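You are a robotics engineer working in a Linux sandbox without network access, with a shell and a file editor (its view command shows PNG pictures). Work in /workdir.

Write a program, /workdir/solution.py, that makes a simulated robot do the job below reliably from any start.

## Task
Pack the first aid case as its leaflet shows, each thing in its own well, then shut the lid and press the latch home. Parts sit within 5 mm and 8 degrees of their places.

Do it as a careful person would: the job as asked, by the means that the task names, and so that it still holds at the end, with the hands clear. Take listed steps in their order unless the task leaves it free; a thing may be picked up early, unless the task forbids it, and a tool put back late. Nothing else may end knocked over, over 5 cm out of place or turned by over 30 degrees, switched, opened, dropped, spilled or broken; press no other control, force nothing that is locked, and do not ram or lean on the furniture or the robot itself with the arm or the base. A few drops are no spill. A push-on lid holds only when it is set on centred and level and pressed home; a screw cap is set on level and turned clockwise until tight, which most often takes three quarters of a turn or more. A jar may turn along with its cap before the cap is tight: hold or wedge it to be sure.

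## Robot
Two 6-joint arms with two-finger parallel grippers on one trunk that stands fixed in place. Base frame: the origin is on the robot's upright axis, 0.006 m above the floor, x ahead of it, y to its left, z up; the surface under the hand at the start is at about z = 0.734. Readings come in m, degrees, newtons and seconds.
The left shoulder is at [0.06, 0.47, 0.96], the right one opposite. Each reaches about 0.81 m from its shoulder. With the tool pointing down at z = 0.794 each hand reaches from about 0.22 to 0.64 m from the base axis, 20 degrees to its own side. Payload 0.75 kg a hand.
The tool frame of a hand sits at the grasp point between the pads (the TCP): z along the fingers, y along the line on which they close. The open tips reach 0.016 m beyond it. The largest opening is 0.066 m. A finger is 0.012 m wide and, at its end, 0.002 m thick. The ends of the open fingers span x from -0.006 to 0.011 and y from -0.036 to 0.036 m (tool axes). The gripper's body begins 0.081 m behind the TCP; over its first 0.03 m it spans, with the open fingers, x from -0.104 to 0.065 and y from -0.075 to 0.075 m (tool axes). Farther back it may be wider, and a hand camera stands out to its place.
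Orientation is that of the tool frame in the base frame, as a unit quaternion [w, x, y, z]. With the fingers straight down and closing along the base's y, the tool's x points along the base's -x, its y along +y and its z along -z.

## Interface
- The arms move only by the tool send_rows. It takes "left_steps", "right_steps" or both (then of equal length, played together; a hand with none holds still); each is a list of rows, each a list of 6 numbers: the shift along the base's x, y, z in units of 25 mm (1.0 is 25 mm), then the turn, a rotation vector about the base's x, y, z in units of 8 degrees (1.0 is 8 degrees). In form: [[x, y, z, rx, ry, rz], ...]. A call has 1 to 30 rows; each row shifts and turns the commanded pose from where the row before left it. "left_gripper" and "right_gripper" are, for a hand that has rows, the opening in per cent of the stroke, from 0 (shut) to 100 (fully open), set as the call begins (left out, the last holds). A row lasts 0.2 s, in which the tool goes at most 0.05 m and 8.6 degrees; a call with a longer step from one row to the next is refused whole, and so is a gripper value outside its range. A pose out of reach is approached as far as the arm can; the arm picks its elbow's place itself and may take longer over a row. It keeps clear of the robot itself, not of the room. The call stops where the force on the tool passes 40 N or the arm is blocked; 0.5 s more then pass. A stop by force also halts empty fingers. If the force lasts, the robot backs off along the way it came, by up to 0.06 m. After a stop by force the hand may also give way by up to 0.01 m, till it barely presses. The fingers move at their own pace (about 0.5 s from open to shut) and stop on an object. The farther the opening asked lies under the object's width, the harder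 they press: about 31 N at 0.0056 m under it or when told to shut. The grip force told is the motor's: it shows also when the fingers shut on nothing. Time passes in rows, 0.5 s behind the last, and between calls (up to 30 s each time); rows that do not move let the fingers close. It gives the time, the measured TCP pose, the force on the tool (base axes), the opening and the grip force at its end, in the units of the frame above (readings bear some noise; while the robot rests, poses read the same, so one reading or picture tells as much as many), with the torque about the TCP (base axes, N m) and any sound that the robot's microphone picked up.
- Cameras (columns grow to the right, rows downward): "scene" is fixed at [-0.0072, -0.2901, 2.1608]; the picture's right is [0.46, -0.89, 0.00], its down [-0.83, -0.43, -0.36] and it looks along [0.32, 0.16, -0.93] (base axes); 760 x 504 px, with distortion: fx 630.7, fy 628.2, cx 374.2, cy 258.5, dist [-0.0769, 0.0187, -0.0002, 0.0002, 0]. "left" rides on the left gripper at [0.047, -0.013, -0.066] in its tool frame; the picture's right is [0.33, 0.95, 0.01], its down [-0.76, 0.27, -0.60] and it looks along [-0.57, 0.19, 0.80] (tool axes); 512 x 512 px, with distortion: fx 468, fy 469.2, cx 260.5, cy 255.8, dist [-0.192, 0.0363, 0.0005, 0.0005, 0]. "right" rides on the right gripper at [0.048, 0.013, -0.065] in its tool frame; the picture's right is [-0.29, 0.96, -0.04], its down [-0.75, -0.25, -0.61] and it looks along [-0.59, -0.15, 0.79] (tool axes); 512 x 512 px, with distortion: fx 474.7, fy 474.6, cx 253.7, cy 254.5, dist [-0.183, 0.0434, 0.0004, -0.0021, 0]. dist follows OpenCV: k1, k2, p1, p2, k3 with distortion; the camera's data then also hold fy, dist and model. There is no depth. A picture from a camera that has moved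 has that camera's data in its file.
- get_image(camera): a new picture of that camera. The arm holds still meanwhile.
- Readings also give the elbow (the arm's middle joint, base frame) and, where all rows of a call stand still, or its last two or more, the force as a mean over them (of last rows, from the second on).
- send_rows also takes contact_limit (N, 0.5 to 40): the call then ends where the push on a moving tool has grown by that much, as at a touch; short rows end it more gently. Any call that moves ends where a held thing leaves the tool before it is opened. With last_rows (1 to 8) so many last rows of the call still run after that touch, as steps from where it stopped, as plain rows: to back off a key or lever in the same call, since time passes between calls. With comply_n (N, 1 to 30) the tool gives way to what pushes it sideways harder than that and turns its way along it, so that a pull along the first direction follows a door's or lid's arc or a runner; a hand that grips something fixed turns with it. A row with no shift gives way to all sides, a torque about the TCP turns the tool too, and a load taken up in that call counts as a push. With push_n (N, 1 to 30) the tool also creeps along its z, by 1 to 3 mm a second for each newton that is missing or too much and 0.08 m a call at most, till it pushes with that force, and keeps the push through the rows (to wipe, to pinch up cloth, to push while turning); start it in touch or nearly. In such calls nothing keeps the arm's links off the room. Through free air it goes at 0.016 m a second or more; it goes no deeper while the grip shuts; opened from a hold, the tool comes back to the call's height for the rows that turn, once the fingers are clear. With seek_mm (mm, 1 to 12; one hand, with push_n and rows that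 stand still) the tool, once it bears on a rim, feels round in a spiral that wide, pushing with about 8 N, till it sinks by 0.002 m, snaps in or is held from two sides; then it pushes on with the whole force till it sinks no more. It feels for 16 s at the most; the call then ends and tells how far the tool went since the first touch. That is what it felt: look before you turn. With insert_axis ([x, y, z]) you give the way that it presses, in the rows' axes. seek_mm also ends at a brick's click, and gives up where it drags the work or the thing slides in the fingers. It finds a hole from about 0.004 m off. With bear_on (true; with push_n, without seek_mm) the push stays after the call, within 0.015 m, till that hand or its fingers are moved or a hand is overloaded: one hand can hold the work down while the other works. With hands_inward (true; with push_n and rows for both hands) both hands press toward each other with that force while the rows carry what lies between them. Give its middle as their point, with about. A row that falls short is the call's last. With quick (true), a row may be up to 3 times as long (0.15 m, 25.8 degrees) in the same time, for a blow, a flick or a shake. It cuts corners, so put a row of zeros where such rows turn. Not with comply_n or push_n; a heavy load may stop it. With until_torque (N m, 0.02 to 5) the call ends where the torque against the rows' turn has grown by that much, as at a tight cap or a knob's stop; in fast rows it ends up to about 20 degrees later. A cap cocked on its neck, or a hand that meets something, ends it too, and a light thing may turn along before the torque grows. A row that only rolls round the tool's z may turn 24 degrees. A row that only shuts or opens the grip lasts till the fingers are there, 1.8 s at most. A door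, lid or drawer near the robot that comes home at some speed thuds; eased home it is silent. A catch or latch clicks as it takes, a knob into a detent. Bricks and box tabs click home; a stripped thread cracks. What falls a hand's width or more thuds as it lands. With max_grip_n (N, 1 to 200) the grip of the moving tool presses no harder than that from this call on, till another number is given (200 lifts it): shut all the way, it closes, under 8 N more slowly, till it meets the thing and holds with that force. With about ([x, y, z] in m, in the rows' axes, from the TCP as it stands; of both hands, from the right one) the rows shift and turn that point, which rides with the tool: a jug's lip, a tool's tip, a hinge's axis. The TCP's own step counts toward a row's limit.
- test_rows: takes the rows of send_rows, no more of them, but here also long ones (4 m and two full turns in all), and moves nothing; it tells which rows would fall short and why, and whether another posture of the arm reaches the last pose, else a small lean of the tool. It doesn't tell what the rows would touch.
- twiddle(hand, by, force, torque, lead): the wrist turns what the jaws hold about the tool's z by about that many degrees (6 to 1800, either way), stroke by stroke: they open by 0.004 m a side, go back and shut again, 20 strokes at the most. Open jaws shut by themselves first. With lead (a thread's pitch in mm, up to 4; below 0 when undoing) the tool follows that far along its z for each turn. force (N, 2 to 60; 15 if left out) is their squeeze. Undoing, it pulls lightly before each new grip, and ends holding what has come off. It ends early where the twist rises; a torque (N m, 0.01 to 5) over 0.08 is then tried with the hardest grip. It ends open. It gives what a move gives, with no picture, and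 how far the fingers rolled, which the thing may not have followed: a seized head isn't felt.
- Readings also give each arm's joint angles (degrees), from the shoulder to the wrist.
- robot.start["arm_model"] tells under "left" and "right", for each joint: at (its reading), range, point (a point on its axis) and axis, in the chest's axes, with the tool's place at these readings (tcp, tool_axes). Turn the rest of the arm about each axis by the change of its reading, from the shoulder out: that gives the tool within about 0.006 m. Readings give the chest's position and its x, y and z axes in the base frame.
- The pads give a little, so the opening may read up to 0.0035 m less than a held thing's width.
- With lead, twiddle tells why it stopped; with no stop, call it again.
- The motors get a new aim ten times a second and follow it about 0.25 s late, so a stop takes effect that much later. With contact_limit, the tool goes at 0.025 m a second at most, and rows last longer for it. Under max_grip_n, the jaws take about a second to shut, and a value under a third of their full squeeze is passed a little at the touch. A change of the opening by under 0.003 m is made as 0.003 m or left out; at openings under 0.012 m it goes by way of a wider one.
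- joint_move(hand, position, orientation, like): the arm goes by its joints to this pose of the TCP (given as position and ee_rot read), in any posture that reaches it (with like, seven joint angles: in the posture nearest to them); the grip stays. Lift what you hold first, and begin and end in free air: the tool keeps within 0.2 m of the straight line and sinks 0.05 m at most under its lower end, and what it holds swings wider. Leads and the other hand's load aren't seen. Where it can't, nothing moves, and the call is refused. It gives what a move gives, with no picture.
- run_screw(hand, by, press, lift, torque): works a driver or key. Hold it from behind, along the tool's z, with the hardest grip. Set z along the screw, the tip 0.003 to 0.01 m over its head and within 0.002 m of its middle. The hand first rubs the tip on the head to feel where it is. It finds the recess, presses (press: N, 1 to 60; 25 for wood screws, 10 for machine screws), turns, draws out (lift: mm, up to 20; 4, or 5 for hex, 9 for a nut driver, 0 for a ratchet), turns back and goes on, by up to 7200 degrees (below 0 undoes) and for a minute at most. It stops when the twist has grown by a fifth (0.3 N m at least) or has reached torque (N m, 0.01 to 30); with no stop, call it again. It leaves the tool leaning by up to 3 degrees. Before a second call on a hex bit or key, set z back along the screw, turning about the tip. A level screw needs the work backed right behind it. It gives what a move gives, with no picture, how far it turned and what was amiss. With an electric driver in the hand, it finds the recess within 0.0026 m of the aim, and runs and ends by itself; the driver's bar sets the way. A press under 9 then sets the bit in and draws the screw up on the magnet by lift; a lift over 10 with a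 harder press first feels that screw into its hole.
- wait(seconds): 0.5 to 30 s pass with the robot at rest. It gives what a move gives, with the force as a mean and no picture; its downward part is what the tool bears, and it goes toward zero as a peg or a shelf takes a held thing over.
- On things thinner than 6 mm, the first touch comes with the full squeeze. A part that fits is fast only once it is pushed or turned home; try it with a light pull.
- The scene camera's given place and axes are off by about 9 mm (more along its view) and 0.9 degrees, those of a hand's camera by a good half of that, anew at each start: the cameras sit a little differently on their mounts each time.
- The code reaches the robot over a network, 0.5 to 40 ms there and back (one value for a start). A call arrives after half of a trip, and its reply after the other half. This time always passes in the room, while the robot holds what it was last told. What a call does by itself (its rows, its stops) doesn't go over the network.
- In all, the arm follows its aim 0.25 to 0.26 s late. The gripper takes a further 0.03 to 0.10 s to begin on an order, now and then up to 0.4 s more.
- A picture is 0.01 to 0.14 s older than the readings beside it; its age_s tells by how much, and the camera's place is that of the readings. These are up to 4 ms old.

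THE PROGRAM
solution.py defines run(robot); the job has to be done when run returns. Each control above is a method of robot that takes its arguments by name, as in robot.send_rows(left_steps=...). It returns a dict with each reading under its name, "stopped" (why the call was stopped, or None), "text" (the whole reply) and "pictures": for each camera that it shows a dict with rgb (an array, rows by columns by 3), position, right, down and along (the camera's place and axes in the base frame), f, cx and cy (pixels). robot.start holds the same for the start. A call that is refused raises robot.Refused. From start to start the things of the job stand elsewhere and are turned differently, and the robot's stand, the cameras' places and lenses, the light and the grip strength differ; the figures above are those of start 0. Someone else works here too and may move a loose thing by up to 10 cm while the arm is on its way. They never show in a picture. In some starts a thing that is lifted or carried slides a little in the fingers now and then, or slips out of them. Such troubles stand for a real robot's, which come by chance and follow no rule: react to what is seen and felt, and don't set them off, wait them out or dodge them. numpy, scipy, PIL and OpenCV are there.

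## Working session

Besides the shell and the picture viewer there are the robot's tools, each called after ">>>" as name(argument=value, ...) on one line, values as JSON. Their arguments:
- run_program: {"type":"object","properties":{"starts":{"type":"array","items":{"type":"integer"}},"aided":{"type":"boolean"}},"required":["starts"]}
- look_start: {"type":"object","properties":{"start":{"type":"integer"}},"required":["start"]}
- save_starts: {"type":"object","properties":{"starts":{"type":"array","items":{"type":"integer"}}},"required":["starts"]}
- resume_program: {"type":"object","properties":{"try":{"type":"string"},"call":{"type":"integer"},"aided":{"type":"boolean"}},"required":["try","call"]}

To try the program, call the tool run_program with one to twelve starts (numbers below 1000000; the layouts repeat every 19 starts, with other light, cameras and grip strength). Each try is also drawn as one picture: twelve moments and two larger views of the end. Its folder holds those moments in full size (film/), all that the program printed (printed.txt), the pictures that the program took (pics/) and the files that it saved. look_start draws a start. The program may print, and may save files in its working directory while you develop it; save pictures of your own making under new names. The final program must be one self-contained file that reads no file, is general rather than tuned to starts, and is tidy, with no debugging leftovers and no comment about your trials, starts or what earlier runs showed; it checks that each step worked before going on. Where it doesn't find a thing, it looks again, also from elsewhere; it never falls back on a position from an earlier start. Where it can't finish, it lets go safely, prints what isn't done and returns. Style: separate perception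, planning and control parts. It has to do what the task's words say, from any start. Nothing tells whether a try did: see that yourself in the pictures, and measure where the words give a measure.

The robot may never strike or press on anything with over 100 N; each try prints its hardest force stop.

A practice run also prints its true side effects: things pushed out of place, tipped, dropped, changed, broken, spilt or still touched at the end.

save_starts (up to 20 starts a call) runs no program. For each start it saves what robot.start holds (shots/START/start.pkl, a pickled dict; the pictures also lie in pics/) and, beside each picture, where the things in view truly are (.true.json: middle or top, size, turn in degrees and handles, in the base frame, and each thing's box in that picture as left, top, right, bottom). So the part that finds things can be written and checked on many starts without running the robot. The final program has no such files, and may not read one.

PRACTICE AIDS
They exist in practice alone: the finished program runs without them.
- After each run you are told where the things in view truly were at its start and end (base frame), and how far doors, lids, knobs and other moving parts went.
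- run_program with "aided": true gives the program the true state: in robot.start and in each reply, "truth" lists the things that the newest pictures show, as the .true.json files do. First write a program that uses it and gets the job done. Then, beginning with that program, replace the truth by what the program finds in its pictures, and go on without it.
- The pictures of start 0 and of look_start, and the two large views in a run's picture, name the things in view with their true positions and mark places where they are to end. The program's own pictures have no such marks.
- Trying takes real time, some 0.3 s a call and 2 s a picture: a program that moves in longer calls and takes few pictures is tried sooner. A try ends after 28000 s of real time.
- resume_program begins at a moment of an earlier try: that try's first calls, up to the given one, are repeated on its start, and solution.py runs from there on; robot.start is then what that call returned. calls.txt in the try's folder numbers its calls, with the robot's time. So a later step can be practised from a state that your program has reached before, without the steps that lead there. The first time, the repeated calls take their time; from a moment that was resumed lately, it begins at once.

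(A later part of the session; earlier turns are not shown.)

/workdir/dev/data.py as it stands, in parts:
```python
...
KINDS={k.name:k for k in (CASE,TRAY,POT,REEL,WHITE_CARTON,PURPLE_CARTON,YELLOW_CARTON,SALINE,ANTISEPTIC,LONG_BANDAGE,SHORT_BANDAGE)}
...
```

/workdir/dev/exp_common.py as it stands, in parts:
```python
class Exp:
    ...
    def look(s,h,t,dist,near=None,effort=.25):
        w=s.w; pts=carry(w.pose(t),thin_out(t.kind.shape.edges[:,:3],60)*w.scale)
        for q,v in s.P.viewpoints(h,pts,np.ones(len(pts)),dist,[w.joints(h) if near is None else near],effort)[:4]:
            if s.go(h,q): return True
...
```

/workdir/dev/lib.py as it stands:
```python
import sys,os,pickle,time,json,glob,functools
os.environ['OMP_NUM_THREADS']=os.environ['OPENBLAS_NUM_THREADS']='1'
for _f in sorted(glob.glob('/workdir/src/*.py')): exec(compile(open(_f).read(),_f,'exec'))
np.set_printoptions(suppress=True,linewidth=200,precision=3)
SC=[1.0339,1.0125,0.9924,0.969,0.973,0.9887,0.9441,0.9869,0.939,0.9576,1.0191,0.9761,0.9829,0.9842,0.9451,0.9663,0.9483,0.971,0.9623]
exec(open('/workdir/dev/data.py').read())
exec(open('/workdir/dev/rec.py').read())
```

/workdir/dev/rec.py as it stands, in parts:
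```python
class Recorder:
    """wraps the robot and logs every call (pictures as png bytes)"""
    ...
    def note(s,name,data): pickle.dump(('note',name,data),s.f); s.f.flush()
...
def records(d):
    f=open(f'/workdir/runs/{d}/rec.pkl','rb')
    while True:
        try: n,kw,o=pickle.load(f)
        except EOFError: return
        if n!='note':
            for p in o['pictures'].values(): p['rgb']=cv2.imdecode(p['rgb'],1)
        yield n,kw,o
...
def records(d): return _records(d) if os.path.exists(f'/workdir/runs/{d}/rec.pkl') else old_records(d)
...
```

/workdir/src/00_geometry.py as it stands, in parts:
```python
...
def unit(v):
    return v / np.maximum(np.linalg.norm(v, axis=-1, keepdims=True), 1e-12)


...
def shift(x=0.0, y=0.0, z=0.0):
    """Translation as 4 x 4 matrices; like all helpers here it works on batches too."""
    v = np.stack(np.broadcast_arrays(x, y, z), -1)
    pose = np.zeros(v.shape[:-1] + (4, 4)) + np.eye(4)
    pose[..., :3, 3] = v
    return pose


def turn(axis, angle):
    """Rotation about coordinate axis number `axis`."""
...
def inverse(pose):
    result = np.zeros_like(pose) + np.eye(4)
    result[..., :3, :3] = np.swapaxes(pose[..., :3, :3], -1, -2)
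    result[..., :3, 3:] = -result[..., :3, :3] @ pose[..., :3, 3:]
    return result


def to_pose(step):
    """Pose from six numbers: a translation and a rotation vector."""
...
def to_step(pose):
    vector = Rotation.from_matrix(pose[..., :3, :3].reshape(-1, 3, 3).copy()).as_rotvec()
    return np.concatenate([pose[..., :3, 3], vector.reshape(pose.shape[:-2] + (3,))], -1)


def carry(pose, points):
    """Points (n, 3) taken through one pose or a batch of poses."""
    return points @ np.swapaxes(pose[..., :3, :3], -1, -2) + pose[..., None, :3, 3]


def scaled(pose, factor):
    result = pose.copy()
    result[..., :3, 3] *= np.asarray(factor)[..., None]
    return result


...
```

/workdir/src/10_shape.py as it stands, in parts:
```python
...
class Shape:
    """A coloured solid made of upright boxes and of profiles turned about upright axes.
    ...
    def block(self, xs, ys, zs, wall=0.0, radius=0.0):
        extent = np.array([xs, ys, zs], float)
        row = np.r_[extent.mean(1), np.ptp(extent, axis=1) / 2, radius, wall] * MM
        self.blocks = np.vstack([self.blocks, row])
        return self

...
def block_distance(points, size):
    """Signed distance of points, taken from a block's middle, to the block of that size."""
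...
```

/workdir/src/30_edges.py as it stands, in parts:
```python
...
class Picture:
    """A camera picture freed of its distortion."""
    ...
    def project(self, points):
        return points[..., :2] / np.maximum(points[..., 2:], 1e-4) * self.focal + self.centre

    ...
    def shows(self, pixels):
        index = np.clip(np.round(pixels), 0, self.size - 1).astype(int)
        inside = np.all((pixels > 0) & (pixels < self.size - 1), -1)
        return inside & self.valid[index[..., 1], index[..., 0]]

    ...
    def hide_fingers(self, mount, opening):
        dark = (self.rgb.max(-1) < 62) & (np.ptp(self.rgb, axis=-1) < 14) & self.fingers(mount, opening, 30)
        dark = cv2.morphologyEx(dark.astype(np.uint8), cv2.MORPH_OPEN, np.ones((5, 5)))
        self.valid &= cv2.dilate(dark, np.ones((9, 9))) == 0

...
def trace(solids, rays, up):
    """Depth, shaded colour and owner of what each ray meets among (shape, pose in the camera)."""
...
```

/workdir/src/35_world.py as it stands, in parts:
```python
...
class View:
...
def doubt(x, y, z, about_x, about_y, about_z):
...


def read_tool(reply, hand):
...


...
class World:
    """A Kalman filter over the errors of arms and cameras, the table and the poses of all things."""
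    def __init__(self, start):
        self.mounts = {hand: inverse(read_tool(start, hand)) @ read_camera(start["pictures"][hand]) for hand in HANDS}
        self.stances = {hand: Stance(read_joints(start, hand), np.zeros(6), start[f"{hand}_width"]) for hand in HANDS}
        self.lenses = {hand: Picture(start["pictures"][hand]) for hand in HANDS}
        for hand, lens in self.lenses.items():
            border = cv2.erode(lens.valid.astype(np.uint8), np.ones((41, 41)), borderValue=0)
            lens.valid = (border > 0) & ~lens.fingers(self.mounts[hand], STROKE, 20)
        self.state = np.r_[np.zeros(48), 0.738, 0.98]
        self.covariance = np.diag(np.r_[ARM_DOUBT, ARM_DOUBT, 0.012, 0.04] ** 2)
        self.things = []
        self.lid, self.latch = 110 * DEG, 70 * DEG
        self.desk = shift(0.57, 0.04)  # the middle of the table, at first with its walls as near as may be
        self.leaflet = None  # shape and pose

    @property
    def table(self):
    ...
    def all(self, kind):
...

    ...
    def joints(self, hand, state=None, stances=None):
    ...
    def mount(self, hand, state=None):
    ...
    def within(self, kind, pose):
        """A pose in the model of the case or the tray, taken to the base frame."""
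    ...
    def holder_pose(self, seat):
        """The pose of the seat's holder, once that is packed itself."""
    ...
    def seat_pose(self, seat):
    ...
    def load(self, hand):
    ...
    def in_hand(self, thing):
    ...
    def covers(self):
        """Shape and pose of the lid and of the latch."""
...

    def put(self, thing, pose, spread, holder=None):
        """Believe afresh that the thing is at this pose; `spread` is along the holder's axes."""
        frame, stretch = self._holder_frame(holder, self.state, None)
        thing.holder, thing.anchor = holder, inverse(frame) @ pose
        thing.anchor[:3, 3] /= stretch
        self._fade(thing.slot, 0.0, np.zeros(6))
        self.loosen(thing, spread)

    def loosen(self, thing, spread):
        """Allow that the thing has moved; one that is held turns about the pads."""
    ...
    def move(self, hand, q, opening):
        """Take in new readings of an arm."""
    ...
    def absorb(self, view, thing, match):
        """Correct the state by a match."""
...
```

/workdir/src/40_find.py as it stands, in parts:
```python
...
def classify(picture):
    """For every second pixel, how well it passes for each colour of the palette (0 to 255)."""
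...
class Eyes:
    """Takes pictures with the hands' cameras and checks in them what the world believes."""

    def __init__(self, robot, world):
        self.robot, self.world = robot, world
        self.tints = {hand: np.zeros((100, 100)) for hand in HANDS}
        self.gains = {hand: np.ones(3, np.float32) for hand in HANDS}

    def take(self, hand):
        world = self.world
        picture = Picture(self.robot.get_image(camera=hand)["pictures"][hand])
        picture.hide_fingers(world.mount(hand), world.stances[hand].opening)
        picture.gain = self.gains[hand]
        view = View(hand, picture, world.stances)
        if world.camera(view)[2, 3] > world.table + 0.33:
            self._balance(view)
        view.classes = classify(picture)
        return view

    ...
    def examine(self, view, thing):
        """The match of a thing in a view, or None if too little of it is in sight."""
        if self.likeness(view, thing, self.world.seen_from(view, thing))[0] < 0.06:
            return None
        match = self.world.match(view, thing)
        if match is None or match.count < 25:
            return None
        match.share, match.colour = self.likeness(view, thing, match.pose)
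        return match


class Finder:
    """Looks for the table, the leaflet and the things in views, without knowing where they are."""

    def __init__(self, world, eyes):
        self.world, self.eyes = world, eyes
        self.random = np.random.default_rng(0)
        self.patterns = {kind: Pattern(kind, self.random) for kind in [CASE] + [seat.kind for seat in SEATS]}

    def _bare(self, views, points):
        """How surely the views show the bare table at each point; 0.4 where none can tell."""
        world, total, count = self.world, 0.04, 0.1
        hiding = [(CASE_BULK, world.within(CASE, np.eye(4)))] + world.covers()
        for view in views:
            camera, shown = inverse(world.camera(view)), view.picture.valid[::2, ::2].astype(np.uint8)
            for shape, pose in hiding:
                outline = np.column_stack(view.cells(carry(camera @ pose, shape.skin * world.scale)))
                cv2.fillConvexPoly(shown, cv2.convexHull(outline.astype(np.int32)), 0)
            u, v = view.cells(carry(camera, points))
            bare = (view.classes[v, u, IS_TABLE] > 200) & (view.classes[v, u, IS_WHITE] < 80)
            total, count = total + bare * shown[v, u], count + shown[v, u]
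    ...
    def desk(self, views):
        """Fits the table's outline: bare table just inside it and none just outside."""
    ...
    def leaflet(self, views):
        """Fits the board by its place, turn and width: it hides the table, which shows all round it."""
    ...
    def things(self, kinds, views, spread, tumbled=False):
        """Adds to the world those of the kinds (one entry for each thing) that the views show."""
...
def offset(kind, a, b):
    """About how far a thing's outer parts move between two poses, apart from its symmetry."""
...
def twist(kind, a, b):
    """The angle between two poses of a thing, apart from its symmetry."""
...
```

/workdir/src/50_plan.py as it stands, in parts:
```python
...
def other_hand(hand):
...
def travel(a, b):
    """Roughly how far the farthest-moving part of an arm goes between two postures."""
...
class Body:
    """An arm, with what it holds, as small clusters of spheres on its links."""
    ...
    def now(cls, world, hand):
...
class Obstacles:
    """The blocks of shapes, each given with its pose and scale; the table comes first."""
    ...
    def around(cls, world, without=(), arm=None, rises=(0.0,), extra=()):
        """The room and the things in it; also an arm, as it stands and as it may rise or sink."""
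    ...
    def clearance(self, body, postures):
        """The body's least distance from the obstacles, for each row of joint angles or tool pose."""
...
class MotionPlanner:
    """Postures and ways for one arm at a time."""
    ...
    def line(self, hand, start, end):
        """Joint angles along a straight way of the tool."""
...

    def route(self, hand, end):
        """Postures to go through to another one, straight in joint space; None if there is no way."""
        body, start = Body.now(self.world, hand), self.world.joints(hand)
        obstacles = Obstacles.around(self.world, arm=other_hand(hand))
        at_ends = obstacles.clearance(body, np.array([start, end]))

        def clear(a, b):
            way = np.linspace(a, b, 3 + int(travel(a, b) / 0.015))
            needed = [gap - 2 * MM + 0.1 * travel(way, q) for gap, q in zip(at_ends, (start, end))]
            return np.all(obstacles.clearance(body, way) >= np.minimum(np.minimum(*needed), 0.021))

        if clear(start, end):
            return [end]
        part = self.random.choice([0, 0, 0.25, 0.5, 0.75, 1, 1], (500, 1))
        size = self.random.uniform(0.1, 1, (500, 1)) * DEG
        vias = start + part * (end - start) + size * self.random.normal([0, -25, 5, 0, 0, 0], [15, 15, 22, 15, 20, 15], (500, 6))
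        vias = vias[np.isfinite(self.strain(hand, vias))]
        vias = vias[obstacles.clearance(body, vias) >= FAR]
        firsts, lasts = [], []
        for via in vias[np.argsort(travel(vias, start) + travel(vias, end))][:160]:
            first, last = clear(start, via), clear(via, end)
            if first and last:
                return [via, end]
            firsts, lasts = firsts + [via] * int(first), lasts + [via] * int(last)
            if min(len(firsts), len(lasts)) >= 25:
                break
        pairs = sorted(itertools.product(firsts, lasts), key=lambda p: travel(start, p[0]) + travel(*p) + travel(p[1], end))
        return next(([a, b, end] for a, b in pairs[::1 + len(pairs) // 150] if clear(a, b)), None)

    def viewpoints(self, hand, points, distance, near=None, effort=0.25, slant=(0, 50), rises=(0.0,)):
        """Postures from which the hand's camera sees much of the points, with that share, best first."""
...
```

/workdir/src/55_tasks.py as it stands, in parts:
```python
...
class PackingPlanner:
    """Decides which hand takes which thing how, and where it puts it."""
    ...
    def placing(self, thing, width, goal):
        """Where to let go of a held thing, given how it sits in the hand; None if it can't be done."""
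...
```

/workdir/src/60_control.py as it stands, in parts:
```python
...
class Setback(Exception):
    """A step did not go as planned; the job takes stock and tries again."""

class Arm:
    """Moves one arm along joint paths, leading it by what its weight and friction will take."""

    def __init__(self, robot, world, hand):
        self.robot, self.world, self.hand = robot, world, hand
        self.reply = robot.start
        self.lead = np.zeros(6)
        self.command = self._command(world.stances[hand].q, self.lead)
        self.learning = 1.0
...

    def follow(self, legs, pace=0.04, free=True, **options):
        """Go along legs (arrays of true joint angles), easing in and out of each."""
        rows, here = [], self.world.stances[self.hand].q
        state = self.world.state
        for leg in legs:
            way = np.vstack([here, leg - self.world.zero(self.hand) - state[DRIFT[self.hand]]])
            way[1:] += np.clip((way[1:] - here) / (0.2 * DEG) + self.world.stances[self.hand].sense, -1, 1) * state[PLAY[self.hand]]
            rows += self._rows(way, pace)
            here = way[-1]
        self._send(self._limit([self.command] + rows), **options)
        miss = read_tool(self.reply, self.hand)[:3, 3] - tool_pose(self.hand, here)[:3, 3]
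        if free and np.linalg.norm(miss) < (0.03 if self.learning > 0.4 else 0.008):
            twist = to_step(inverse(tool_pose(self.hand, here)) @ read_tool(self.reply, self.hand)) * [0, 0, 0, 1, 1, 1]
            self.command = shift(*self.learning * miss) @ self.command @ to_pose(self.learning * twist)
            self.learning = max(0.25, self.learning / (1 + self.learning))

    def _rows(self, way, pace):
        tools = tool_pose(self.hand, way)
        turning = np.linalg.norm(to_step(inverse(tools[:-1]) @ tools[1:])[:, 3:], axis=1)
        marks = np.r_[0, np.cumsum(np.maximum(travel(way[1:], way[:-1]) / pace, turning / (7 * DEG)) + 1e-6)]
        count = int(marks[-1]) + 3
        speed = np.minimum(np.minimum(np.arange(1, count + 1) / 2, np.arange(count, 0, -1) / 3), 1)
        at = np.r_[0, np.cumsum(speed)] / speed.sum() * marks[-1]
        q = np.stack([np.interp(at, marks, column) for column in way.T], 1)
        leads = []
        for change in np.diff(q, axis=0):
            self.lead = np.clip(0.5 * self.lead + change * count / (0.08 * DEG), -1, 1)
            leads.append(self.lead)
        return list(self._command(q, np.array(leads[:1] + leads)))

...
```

```bash
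cd /workdir && python3 - <<'EOF'
s=open('src/35_world.py').read()
s=s.replace("self.desk = shift(0.57, 0.04) ","self.desk = shift(0.57, 0.02) @ turn(2, 4 * DEG) ")
s=s.replace("        self.leaflet = None  # shape and pose\n","        self.leaflet = None  # shape and pose\n        self.unknown = 0.3  # how tall the things on the table may be that are not found yet\n")
s=s.replace("    def put(self, thing",'''    def uncertainty(self, quantity):
        """The covariance of something that depends on the state."""
        values = quantity(self.state + 1e-5 * np.eye(len(self.state) + 1)[:, 1:])
        slope = (values[1:] - values[0]) / 1e-5
        return slope.T @ self.covariance @ slope

    def missing(self):
        kinds = [CASE] + [seat.kind for seat in SEATS]
        for thing in self.things:
            kinds.remove(thing.kind)
        return kinds

    def put(self, thing''',1)
open('src/35_world.py','w').write(s)
s=open('src/50_plan.py').read()
s=s.replace("        if arm:\n            frames","        if world.unknown:\n            placed.append((Shape().block((230, 950), (-900, 650), (0, world.unknown / MM)), shift(z=world.table), 1))\n        if arm:\n            frames")
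s=s.replace("    def route(self",'''    def opening(self, hand, obstacles, tool, openings):
        """The first of the openings that leaves the fingers room, or else the last one."""
        q, openings = solve_joints(hand, tool)[None], np.minimum(openings, STROKE)
        gaps = [obstacles.clearance(Body(self.world, hand, opening), q)[0] for opening in openings]
        return next(opening for opening, gap in zip(openings, gaps) if gap >= min(gaps[-1], 1.5 * MM + (opening - openings[-1]) / 3))

    def route(self''',1)
open('src/50_plan.py','w').write(s)
s=open('src/40_find.py').read()
s=s.replace('''        return match


class Finder''','''        return match

    def confirm(self, view, thing):
        """Whether the view shows the thing where it is believed to be; None if it can't tell."""
        match = self.examine(view, thing)
        if match is None:
            return None
        if match.score > 0.28 and match.score * match.colour > 0.17 and match.surprise < 7:
            self.world.absorb(view, thing, match)
            return True
        return False if match.share > 0.3 else None

    def in_sight(self, view, points):
        camera, world = self.world.camera(view), self.world
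        local = carry(inverse(camera), points) / world.scale
        solids = world.solids(camera, (), view.stances)
        solids += [(shape, scaled(inverse(camera) @ pose, 1 / world.scale)) for shape, pose in world.covers()]
        clear = trace(solids, local / np.maximum(local[:, 2:], 1e-3), Z)[0] > local[:, 2] - 0.01
        return clear & view.picture.shows(view.picture.project(local)) & (local[:, 2] < 0.85)


class Finder''')
open('src/40_find.py','w').write(s)
EOF
cat > src/70_job.py <<'EOF'
PARKED = np.array([14, -20, 85, 0, 110, 0]) * DEG
ON_TABLE, IN_GRIP = doubt(4, 4, 0.4, 0.3, 0.3, 6), doubt(1.5, 0.6, 1.5, 2, 3, 2)


class Hands:
    """Moves the two arms about and looks at things with them."""

    def __init__(self, robot, world, motion, eyes):
        self.world, self.motion, self.eyes = world, motion, eyes
        self.arms = {hand: Arm(robot, world, hand) for hand in HANDS}

    def grip(self, hand, opening, squeeze=None):
        return self.arms[hand].grip(opening, squeeze)

    def slide(self, hand, tool, pace=0.02, **options):
        self.arms[hand].follow([self.motion.line(hand, self.world.tool(hand), tool)], pace, **options)

    def settle(self, hand, tool, within):
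        """Go to a pose and correct what the joints' friction leaves over."""
        for _ in range(4):
            miss = self.world.tool(hand)[:3, 3] - tool[:3, 3]
            if np.linalg.norm(miss * [1, 1, 0.4]) < within:
                break
            self.slide(hand, tool, 0.01, learning=0.6)

    def go(self, hand, q):
        route = self.motion.route(hand, q)
        if route is None:
            raise Setback("no free way for the arm")
        self.arms[hand].follow([via[None] for via in route])

    def way_out(self, hand, tool, without=(), least=0.03):
        obstacles = Obstacles.around(self.world, without)
        pose = self.motion.way_out(Body.now(self.world, hand), obstacles, tool, least)
        if pose is None:
            raise Setback("no room for the hand")
        return pose

    def withdraw(self, hand, without=()):
        tool = self.world.tool(hand)
        try:
            pose = self.way_out(hand, tool, without)
        except Setback:
            pose = shift(*0.1 * unit(Z - tool[:3, 2])) @ tool
        self.slide(hand, pose, 0.012)

    def park(self, hand):
        if travel(self.world.joints(hand), PARKED * MIRROR[hand]) > 0.05:
            self.go(hand, PARKED * MIRROR[hand])

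    def look_at(self, hand, points, distance, least=0.0, **preferences):
        """A view of the points from a good place, or None if the hand can get to none."""
        if not self.world.load(hand) and self.world.stances[hand].opening < STROKE - 4 * MM:
            self.grip(hand, STROKE)
        for q, share in self.motion.viewpoints(hand, points, distance, **preferences)[:5]:
            if share > least and self.motion.route(hand, q):
                self.go(hand, q)
                return self.eyes.take(hand)
        return None


class Survey:
    """Finds out where everything is, and how the arms err."""

    def __init__(self, world, hands, eyes):
        self.world, self.hands, self.eyes, self.finder = world, hands, eyes, Finder(world, eyes)

    def begin(self):
        world, views = self.world, []
        for hand in HANDS:
            self.hands.slide(hand, shift(z=max(1.15 - world.tool(hand)[2, 3], 0.01)) @ world.tool(hand))
        for hand in HANDS:
            self.hands.park(hand)
        area = np.mgrid[0.27:0.8:0.035, -0.78:0.6:0.035, 0:1].reshape(3, -1).T + (world.table + 0.015) * Z
        for view in self.sweep(area, views, 0.45, 14):
            if self.finder.things([CASE], [view], doubt(10, 10, 0.3, 0.1, 0.1, 5)):
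                break
        else:
            raise Setback("the case is nowhere to be seen")
        world.loosen(world.first(CASE), doubt(40, 40, 0, 0, 0, 6))
        self.eyes.confirm(view, world.first(CASE))
        for hand in (view.hand, other_hand(view.hand)):
            views += self.calibrate(hand)
        list(self.sweep(area, views, 0.45, 8))
        self.finder.desk(views)
        self.finder.leaflet(views)
        world.unknown = 0.125
        self.search(views)
        world.unknown = 0.0

    def calibrate(self, hand):
        """Look at the case with the wrist turned in many ways."""
        case, views, good = self.world.first(CASE), [], 0
        for roll in (0, 70, 140, -70, -140, -30, 30, 100, -100):
            near = np.array([45, 0, 70, 0, 90, roll]) * DEG * MIRROR[hand]
            view = self.hands.look_at(hand, self.world.points(case), 0.38, near=near, effort=1.0)
            if view:
                views.append(view)
                good += bool(self.eyes.confirm(view, case))
            if good == 5:
                break
        self.hands.park(hand)
        return views

    def sweep(self, area, views, distance, most):
        """Adds views, and yields them, till nearly all free points of the area are seen twice."""
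        world = self.world
        if world.first(CASE):
            local = carry(scaled(inverse(world.within(CASE, np.eye(4))), 1), area)
            area = area[(block_distance(local - CASE_BULK.middle, CASE_BULK.blocks[0, 3:]) > 0.01) | (local[:, 2] > 0.04)]
        seen = sum((self.eyes.in_sight(view, area) for view in views), np.zeros(len(area)))
        for _ in range(most):
            wanted = np.vstack([area[seen < 2], area[seen < 1]])
            if len(wanted) < 0.03 * len(area) + 1:
                break
            left = wanted[:, 1] > -0.03
            hand = HANDS[int(left.mean() < 0.5)]
            self.hands.park(other_hand(hand))
            view = self.hands.look_at(hand, wanted[left == (hand == "left")], distance, effort=0.05)
            if view:
                views.append(view)
                seen += self.eyes.in_sight(view, area)
                yield view

    def search(self, views):
        """Find all that is missing on the table, and make sure of each thing by a closer look."""
        world = self.world
        area = carry(shift(z=world.table + 0.015) @ world.desk, np.mgrid[-0.33:0.25:0.03, -0.58:0.59:0.03, 0:1].reshape(3, -1).T)
        behind = carry(inverse(world.leaflet[1]), area)
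        area = area[(behind[:, 2] > 0) | (np.abs(behind[:, 1]) > world.leaflet[0].half[1])]
        for distance in (0.4, 0.33, 0.28, 0.28):
            self.make_sure(self.finder.things(world.missing(), views, ON_TABLE) if views else [])
            if not world.missing():
                return
            views = list(self.sweep(area, [], distance, 10))
        raise Setback("not found: " + ", ".join(kind.name for kind in world.missing()))

    def make_sure(self, things):
        world, waiting = self.world, sorted(things, key=lambda thing: self.world.pose(thing)[1, 3])
        doubted = []
        while waiting:
            first = waiting[0]
            place = world.pose(first)[:3, 3]
            group = [thing for thing in waiting if np.linalg.norm(world.pose(thing)[:3, 3] - place) < 0.15 and first not in doubted]
            hand = HANDS[int(place[1] < 0)]
            self.hands.park(other_hand(hand))
            view = self.hands.look_at(hand, np.vstack([world.points(thing, most=20) for thing in group + [first]]), 0.26)
            if view:
                self.eyes.confirm(view, world.first(CASE))
                waiting = [thing for thing in waiting if not self.eyes.certain(view, thing)]
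            if first in waiting and first in doubted:
                waiting.remove(first)
                world.things.remove(first)
            doubted.append(first)


class Packer:
    """Carries out single moves of things."""

    def __init__(self, world, hands, eyes, planner):
        self.world, self.hands, self.eyes, self.planner = world, hands, eyes, planner

    def review(self, view, thing):
        """Check the case and the loose things in a view; tells whether `thing` is where it should be."""
        world = self.world
        others = [other for other in world.things if other is not thing and (other.holder is None or other.kind is TRAY)]
        for other in others:
            self.eyes.confirm(view, other)
        return self.eyes.confirm(view, thing)

    def pick(self, move):
        world, hands, hand, thing = self.world, self.hands, move.hand, move.thing
        hands.park(other_hand(hand))
        planned = world.pose(thing)
        world.loosen(thing, doubt(2, 2, 0, 0, 0, 2))
        view = hands.look_at(hand, world.points(thing), 0.13 + 1.5 * thing.kind.shape.reach,
                             near=solve_joints(hand, planned @ move.grip), effort=1.0, slant=(0, 60))
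        if view and self.review(view, thing) is False:
            raise Lost(thing)
        obstacles = Obstacles.around(world, [thing, *move.nudged] * (move.width > 0.01))
        plays = np.array([24, 18, 12] if move.width > 0.01 and not move.nudged else [12]) * MM
        hands.grip(hand, hands.motion.opening(hand, obstacles, world.pose(thing) @ move.grip, move.width + plays))
        entry = hands.way_out(hand, world.pose(thing) @ move.grip, move.nudged, 0.04)
        hands.go(hand, solve_joints(hand, entry))
        back = unit(entry[:3, 3] - (world.pose(thing) @ move.grip)[:3, 3])
        hands.slide(hand, shift(*0.025 * back) @ world.pose(thing) @ move.grip, 0.012, learning=0.7)
        if self.review(self.eyes.take(hand), thing) is False:
            raise Lost(thing)
        hands.settle(hand, world.pose(thing) @ move.grip, 1.3 * MM)
        width = hands.grip(hand, 0.0, thing.kind.squeeze)
        if not -7 * MM < width - move.width < 8 * MM:
            raise Setback(f"the grip on the {thing.kind.name} is {width / MM:.0f} mm wide")
        slip = to_step(inverse(world.tool(hand)) @ world.pose(thing) @ move.grip) * [1, 0, 1, 0, 1, 0]
        world.put(thing, world.tool(hand) @ to_pose(slip) @ inverse(move.grip), IN_GRIP, hand)
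        thing.seat = None

    def inspect_load(self, hand):
        """Measure how the held thing sits in the fingers; tells how far it has shifted."""
        world, thing = self.world, self.world.load(hand)
        before, view = world.in_hand(thing), self.eyes.take(hand)
        for spread in (doubt(0.7, 0.2, 0.7, 0.4, 1.5, 0.4), doubt(5, 0.5, 5, 1.5, 8, 1.5)):
            world.loosen(thing, spread)
            if self.review(view, thing):
                break
        return offset(thing.kind, before, world.in_hand(thing))

    def witness(self, hand, seat):
        """Let the other hand look at the held thing, if the holding hand's own camera can't place it."""
        world, thing, other = self.world, self.world.load(hand), other_hand(hand)
        foot = inverse(world.pose(thing))[:3, :3] @ Z * -seat.kind.rests[seat.rest][2, 3]
        spread = world.uncertainty(lambda state: carry(inverse(world.pose(world.first(seat.holder), state)) @ world.pose(thing, state), foot[None])[:, 0, :2])
        if np.sqrt(np.trace(spread)) > 0.7 * MM:
            points = np.vstack([world.points(thing, most=50), world.points(world.first(CASE), most=15)])
            view = self.hands.look_at(other, points, 0.22, 0.1, slant=(25, 75), rises=(-0.05, 0.0, 0.05), effort=0.05)
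            if view:
                self.review(view, thing)

    def place(self, move):
        world, hands, hand, thing, goal = self.world, self.hands, move.hand, move.thing, move.goal
        seat = goal if isinstance(goal, Seat) else None

        def holder():
            return world.holder_pose(seat) if seat else shift(z=world.table)

        def aim(lift):
            return shift(z=lift) @ holder() @ target @ inverse(world.in_hand(thing))

        hands.withdraw(hand, move.nudged)
        self.inspect_load(hand)
        for attempt in range(5):
            pose = self.planner.placing(thing, move.width, goal)
            if pose is None:
                raise Setback(f"the {thing.kind.name} sits badly in the fingers")
            target, lift = inverse(holder()) @ pose, 0.012
            if seat:
                bottom = world.points(thing, world.seat_pose(seat))[:, 2].min()
                lift = max(bottom + seat.depth * MM * world.scale - world.points(thing, pose)[:, 2].min() + 0.006, 0.0)
            hands.park(other_hand(hand))
            hands.go(hand, solve_joints(hand, hands.way_out(hand, aim(lift), least=0.02)))
            if self.inspect_load(hand) > 3 * MM and attempt < 2:
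                continue
            entry = world.tool(hand)[:3, 3] - aim(lift)[:3, 3]
            for part in (0.8, 0.3, 0.0)[int(np.linalg.norm(entry) < 0.05):]:
                hands.slide(hand, shift(*part * entry * [part, part, 1]) @ aim(lift), 0.012, learning=0.7)
            if seat:
                self.inspect_load(hand)
                self.witness(hand, seat)
                hands.settle(hand, aim(lift), 0.8 * MM)
            if self.lower(hand, aim, lift):
                break
            hands.slide(hand, aim(lift), 0.01)
            hands.park(other_hand(hand))
            hands.withdraw(hand)
        else:
            raise Setback(f"the {thing.kind.name} won't go in")
        self.let_go(move, seat)

    def lower(self, hand, aim, lift):
        """Lower the held thing by stages; tells whether it went all the way."""
        for height in [lift - 0.02] * int(lift > 0.028) + [0.0]:
            self.hands.slide(hand, aim(height), 0.006, learning=0.0)
            if self.world.tool(hand)[2, 3] - aim(height)[2, 3] > 5 * MM:
                return False
        return True

    def let_go(self, move, seat):
        world, hands, hand, thing = self.world, self.hands, move.hand, move.thing
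        pose = world.pose(thing)
        hands.grip(hand, hands.motion.opening(hand, Obstacles.around(world), world.tool(hand), move.width + np.array([16, 12, 8, 5]) * MM))
        ideal = (world.seat_pose(seat) if seat else move.goal) @ thing.kind.symmetry
        ideal = ideal[np.argmin(np.linalg.norm(ideal - pose, axis=(1, 2)))]
        world.put(thing, ideal, doubt(2.5, 2.5, 2.5, 3, 3, 3) if seat else ON_TABLE, seat and world.first(seat.holder))
        hands.park(other_hand(hand))
        hands.withdraw(hand, [thing])

    def verify(self, move):
        world, thing, seat = self.world, move.thing, move.goal
        for _ in range(2):
            view = self.hands.look_at(move.hand, world.points(thing), 0.15 + 1.5 * thing.kind.shape.reach, slant=(0, 35))
            if view and self.review(view, thing):
                break
        else:
            raise Lost(thing)
        if isinstance(seat, Seat):
            pose, ideal = world.pose(thing), world.seat_pose(seat)
            if np.linalg.norm(pose[:3, 3] - ideal[:3, 3]) > 4.5 * MM or twist(thing.kind, pose, ideal) > 7 * DEG:
                raise Setback(f"the {thing.kind.name} sits askew")
            thing.seat = seat

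    def carry_out(self, move):
        self.pick(move)
        self.place(move)
        self.verify(move)


class Job:
    def __init__(self, robot):
        self.world = world = World(robot.start)
        motion, eyes = MotionPlanner(world), Eyes(robot, world)
        self.planner, self.hands = PackingPlanner(world, motion), Hands(robot, world, motion, eyes)
        self.survey, self.packer = Survey(world, self.hands, eyes), Packer(world, self.hands, eyes, self.planner)
EOF
python3 - <<'EOF'
s=open('/workdir/src/40_find.py').read()
s=s.replace('''    def in_sight(self''','''    def certain(self, view, thing):
        """Like `confirm`, but for a thing that may not be there at all."""
        match = self.examine(view, thing)
        if match is None or match.share < 0.6 or match.score < 0.36 or match.score * match.colour < 0.24:
            return False
        self.world.absorb(view, thing, match)
        return True

    def in_sight(self''')
open('/workdir/src/40_find.py','w').write(s)
s=open('/workdir/src/60_control.py').read()
s=s.replace('''class Arm:''','''class Lost(Setback):
    def __init__(self, thing):
        super().__init__(f"the {thing.kind.name} is not where it should be")
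        self.thing = thing


class Arm:''')
s=s.replace("free=True, **options","learning=0.2, **options")
a=s.index("        if free and"); b=s.index("    def _rows")
s=s[:a]+'''        if learning and np.linalg.norm(miss) < (0.03 if self.learning > 0.4 else 0.008):
            error = to_step(inverse(tool_pose(self.hand, here)) @ read_tool(self.reply, self.hand)) * [0, 0, 0, 1, 1, 1]
            gain, self.learning = max(learning, self.learning), self.learning / (1 + self.learning)
            self.command = shift(*gain * miss) @ self.command @ to_pose(gain * error)

'''+s[b:]
open('/workdir/src/60_control.py','w').write(s+"\n")
EOF
cat > dev/harness.py <<'EOF'
import io,traceback
class Pk(pickle.Pickler):
    def persistent_id(s,o):
        if isinstance(o,Kind): return ('k',o.name)
        if isinstance(o,Seat): return ('s',SEATS.index(o))
        if isinstance(o,type) and globals().get(o.__name__) is o: return ('c',o.__name__)
        if isinstance(o,Recorder): return ('r',0)
class Up(pickle.Unpickler):
    def persistent_load(s,p): return {'k':KINDS,'s':SEATS,'c':globals(),'r':[getattr(s,'robot',None)]}[p[0]][p[1]]
def dumps(o): f=io.BytesIO(); Pk(f).dump(o); return f.getvalue()
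def loads(b,robot=None): u=Up(io.BytesIO(b)); u.robot=robot; return u.load()
def snap(w):
    L=w.lenses; w.lenses=None; b=dumps(w); w.lenses=L; return b
class G: log=None; r=None; job=None; pic=0
def log(*a):
    if G.log: print(f'[{G.r.n}]',*a,file=G.log,flush=True)
def mm(v): return ' '.join(f'{x*1e3:.1f}' for x in v)
def dg(v): return ' '.join(f'{x/DEG:.1f}' for x in v)
def st6(T): s=to_step(T); return f'({mm(s[:3])} | {dg(s[3:])})'
def short(k): return {'small':k.name[6:10],'first':'case','lift ':'tray','plast':'reel','red b':'pot'}.get(k.name[:5],k.name[:5].strip())
def hook(cls,name):
    def deco(f):
        old=getattr(cls,name); setattr(cls,name,lambda s,*a,**k:f(old,s,*a,**k))
    return deco
def install():
    @hook(Eyes,'take')
    def _(old,s,hand):
        v=old(s,hand); G.r.note('view',dict(n=G.r.n,world=snap(s.world),gain=v.picture.gain.copy(),tag=sys._getframe(2).f_code.co_name)); log('PIC',hand,[f.name for f in traceback.extract_stack()[:-2] if '70_' in f.filename or '80_' in f.filename][-3:]); return v
    @hook(Eyes,'examine')
    def _(old,s,v,t,*a):
        m=old(s,v,t,*a)
        if m and sys._getframe(2).f_code.co_name!='_try': log(f'   {short(t.kind)} sc {m.score:.2f} col {m.colour:.2f} sh {m.share:.2f} n {m.count} sur {m.surprise:.1f}')
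        return m
    @hook(Arm,'follow')
    def _(old,s,legs,*a,**k):
        q0=s.world.stances[s.hand].q; T0=s.world.tool(s.hand)
        try: old(s,legs,*a,**k)
        finally:
            T=tool_pose(s.hand,legs[-1][-1]); W=s.world.tool(s.hand); who=sys._getframe(3).f_code.co_name
            if who not in('look_at','park'): log(' move',s.hand[0],who,'by',mm(T[:3,3]-T0[:3,3]),'miss',mm(W[:3,3]-T[:3,3]),'|',dg(to_step(W@inverse(T))[3:]),'F',np.round(s.reply[s.hand+'_force']),'w',s.reply[s.hand+'_width'],s.reply['stopped'] or '',s.reply.get('sound') or '')
            G.r.note('follow',dict(h=s.hand,who=who,q0=q0,goal=legs[-1][-1],got=s.world.joints(s.hand),lead=s.lead))
    @hook(Arm,'grip')
    def _(old,s,o,*a,**k):
        r=old(s,o,*a,**k); log(f' grip {s.hand[0]} {o*1e3:.1f} -> {r*1e3:.1f}',s.reply[s.hand+'_gripper_force'],s.reply.get('sound') or ''); return r
    @hook(Packer,'inspect_load')
    def _(old,s,h,*a):
        t=s.world.load(h); b=s.world.in_hand(t); r=old(s,h,*a); log(' load shift',st6(shift(*-PAD)@s.world.in_hand(t)@inverse(b)@shift(*PAD))); return r
    @hook(Packer,'witness')
    def _(old,s,h,seat,*a):
        w=s.world; t=w.load(h); f=lambda:inverse(w.holder_pose(seat))@w.pose(t); b=f(); r=old(s,h,seat,*a); log(' witness shift',mm(f()[:3,3]-b[:3,3]),'|',dg(to_step(f()@inverse(b))[3:])); return r
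    @hook(Packer,'let_go')
    def _(old,s,m,seat):
        w=s.world
        if seat: H=inverse(w.holder_pose(seat)); log(' release at',mm((H@w.pose(m.thing)-H@w.seat_pose(seat))[:3,3]),dg([twist(m.thing.kind,w.pose(m.thing),w.seat_pose(seat))]),'tilt',dg([np.arccos(-w.tool(m.hand)[2,2])]))
        return old(s,m,seat)
    @hook(Packer,'carry_out')
    def _(old,s,m):
        w=s.world; checkpoint(); txt=f'{short(m.thing.kind)} {m.hand[0]} {"seat" if isinstance(m.goal,Seat) else "spot"} c{m.cost:.0f}'; log('MOVE',txt,'grip',st6(m.grip),'cpu',round(time.process_time())); n=G.r.n
        try: old(s,m)
        finally:
            if isinstance(m.goal,Seat) and m.thing in w.things: H=inverse(w.holder_pose(m.goal)); txt+=' ['+mm((H@w.pose(m.thing)-H@w.seat_pose(m.goal))[:3,3])+' / '+dg([twist(m.thing.kind,w.pose(m.thing),w.seat_pose(m.goal))])+']'
            log('DONE',txt,repr(sys.exc_info()[1] or ''))
def checkpoint():
    os.makedirs('ck',exist_ok=True); import zlib; open(f'ck/{G.r.n}.pkl','wb').write(zlib.compress(dumps(G.job),1))
def load_job(d,n,robot=None):
    import zlib; return loads(zlib.decompress(open(f'/workdir/runs/{d}/ck/{n}.pkl','rb').read()),robot)
def begin(robot,resume=None):
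    G.r=Recorder(robot); G.log=open('log.txt','w'); install()
    if resume: G.job=load_job(*resume,G.r); G.r.n=resume[1]
    else: G.job=Job(G.r)
    return G.job
def views_of(d,want=None):
    """(call number, world before the view was used, view, reply)"""
    for n,kw,o in records(d):
        if n=='get_image': last=o; h=kw['camera']
        elif n=='note' and kw=='view' and (want is None or o['n'] in want):
            w=loads(o['world']); p=Picture(last['pictures'][h]); p.hide_fingers(w.mount(h),w.stances[h].opening); p.gain=o['gain']; v=View(h,p,w.stances,classify(p)); v.tag=o['tag']; yield o['n'],w,v,last
            if want is not None and o['n']>=max(want): return
EOF
echo "exec(compile(open('/workdir/dev/harness.py').read(),'harness','exec'))" >> dev/lib.py
cat > solution.py <<'EOF'
exec(open('/workdir/dev/lib.py').read())
def run(robot):
    job=begin(robot); w=job.world
    try: job.survey.begin()
    finally: checkpoint(); print(len(w.things),G.r.n,round(time.process_time()))
EOF
python3 -c "exec(open('/workdir/solution.py').read())"
```

```text
(no output)
```

>>> run_program(starts=[39,47], aided=true)

```text
start 39: the program crashed; ended at 804 s after 306 calls; force stops 0; side effects: none; picture: runs/009_start39/film.png
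truly, at the start (base frame, m): first aid case middle [0.46, -0.057, 0.784], turned -80.0 degrees; white dressing carton middle [0.505, -0.453, 0.754], turned 130.0 degrees; purple lozenge carton middle [0.364, 0.341, 0.761], turned -84.0 degrees; yellow plaster carton middle [0.547, 0.125, 0.775], turned 77.0 degrees; small saline bottle middle [0.421, 0.17, 0.795], turned 67.0 degrees; small antiseptic bottle middle [0.28, 0.094, 0.795], turned 39.0 degrees; red balm pot middle [0.525, -0.284, 0.758], turned 18.0 degrees; long crepe bandage middle [0.46, 0.305, 0.75]; long crepe bandage middle [0.26, 0.269, 0.75]; long crepe bandage middle [0.589, 0.304, 0.75]; lift out tray middle [0.401, -0.305, 0.75], turned -85.0 degrees; short crepe bandage middle [0.357, 0.263, 0.748]; plaster tape reel middle [0.565, -0.363, 0.749], turned -148.0 degrees; plaster tape reel middle [0.634, -0.154, 0.749], turned -99.0 degrees; green latch middle [0.615, -0.029, 1.007], turned to 70.0 degrees (shut 0.0, open 80.0); case lid middle [0.601, -0.032, 0.907], turned to 110.0 degrees (shut 0.0, open 110.0)
truly, at the end (base frame, m): first aid case middle [0.46, -0.057, 0.784], turned -80.0 degrees; white dressing carton middle [0.505, -0.453, 0.754], turned 130.0 degrees; purple lozenge carton middle [0.364, 0.341, 0.761], turned -84.0 degrees; yellow plaster carton middle [0.547, 0.125, 0.775], turned 77.0 degrees; small saline bottle middle [0.421, 0.17, 0.795], turned 67.0 degrees; small antiseptic bottle middle [0.28, 0.094, 0.795], turned 39.0 degrees; red balm pot middle [0.525, -0.284, 0.758], turned 18.0 degrees; long crepe bandage middle [0.46, 0.305, 0.75]; long crepe bandage middle [0.26, 0.269, 0.75]; long crepe bandage middle [0.589, 0.304, 0.75]; lift out tray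 middle [0.401, -0.305, 0.75], turned -85.0 degrees; short crepe bandage middle [0.357, 0.263, 0.748]; plaster tape reel middle [0.565, -0.363, 0.749], turned -148.0 degrees; plaster tape reel middle [0.634, -0.154, 0.749], turned -99.0 degrees; case lid middle [0.601, -0.032, 0.907], turned to 110.0 degrees (shut 0.0, open 110.0); green latch middle [0.615, -0.029, 1.007], turned to 70.0 degrees (shut 0.0, open 80.0)
truly, parts that move: green latch turns from 0 (shut) to 80 (open) degrees: 70 at the start, 70 to 70 on the way, 70 at the end; case lid turns from 0 (shut) to 110 (open) degrees: 110 at the start, 110 to 110 on the way, 110 at the end; green case handle turns from 0 (shut) to 90 (open) degrees: 0 at the start, 0 to 0 on the way, 0 at the end
3 306 103
Traceback (most recent call last):
  File "solution.py", line 4, in run
    try: job.survey.begin()
         ~~~~~~~~~~~~~~~~^^
  File "/workdir/src/70_job.py", line 88, in begin
    self.search(views)
    ~~~~~~~~~~~^^^^^^^
  File "/workdir/src/70_job.py", line 136, in search
    raise Setback("not found: " + ", ".join(kind.name for kind in world.missing()))
<run_path>.Setback: not found: red balm pot, yellow plaster carton, long crepe bandage, long crepe bandage, long crepe bandage, small saline bottle, small antiseptic bottle, lift out tray, short crepe bandage, plaster tape reel, plaster tape reel

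start 47: the program ran to its end; ended at 226 s after 70 calls; force stops 0; side effects: none; picture: runs/009_start47/film.png
truly, at the start (base frame, m): first aid case middle [0.383, -0.036, 0.788], turned -84.0 degrees; white dressing carton middle [0.445, -0.48, 0.76], turned -93.0 degrees; purple lozenge carton middle [0.532, 0.147, 0.766], turned -60.0 degrees; yellow plaster carton middle [0.45, 0.154, 0.779], turned 7.0 degrees; small saline bottle middle [0.357, 0.341, 0.799], turned 20.0 degrees; small antiseptic bottle middle [0.309, 0.277, 0.799], turned -44.0 degrees; red balm pot middle [0.6, -0.239, 0.764], turned -158.0 degrees; long crepe bandage middle [0.54, 0.38, 0.756]; long crepe bandage middle [0.447, 0.335, 0.756]; long crepe bandage middle [0.646, 0.238, 0.756]; lift out tray middle [0.383, -0.276, 0.756], turned -82.0 degrees; short crepe bandage middle [0.624, -0.053, 0.754]; plaster tape reel middle [0.359, 0.166, 0.755], turned 178.0 degrees; plaster tape reel middle [0.567, -0.475, 0.755], turned 95.0 degrees; green latch middle [0.531, -0.02, 1.0], turned to 70.0 degrees (shut 0.0, open 80.0); case lid middle [0.518, -0.021, 0.905], turned to 110.0 degrees (shut 0.0, open 110.0)
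truly, at the end (base frame, m): first aid case middle [0.383, -0.036, 0.788], turned -84.0 degrees; white dressing carton middle [0.445, -0.48, 0.76], turned -93.0 degrees; purple lozenge carton middle [0.532, 0.147, 0.766], turned -60.0 degrees; yellow plaster carton middle [0.45, 0.154, 0.779], turned 7.0 degrees; small saline bottle middle [0.357, 0.341, 0.799], turned 20.0 degrees; small antiseptic bottle middle [0.309, 0.277, 0.799], turned -44.0 degrees; red balm pot middle [0.6, -0.239, 0.764], turned -158.0 degrees; long crepe bandage middle [0.54, 0.38, 0.756]; long crepe bandage middle [0.447, 0.335, 0.756]; long crepe bandage middle [0.646, 0.238, 0.756]; lift out tray middle [0.383, -0.276, 0.756], turned -82.0 degrees; short crepe bandage middle [0.624, -0.053, 0.754]; plaster tape reel middle [0.359, 0.166, 0.755], turned 178.0 degrees; plaster tape reel middle [0.567, -0.475, 0.755], turned 95.0 degrees; case lid middle [0.518, -0.021, 0.905], turned to 110.0 degrees (shut 0.0, open 110.0); green case handle middle [0.524, -0.022, 0.877], turned to 0.0 degrees (shut 0.0, open 90.0)
truly, parts that move: green latch turns from 0 (shut) to 80 (open) degrees: 70 at the start, 70 to 70 on the way, 70 at the end; case lid turns from 0 (shut) to 110 (open) degrees: 110 at the start, 110 to 110 on the way, 110 at the end; green case handle turns from 0 (shut) to 90 (open) degrees: 0 at the start, 0 to 0 on the way, 0 at the end
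14 70 34
```

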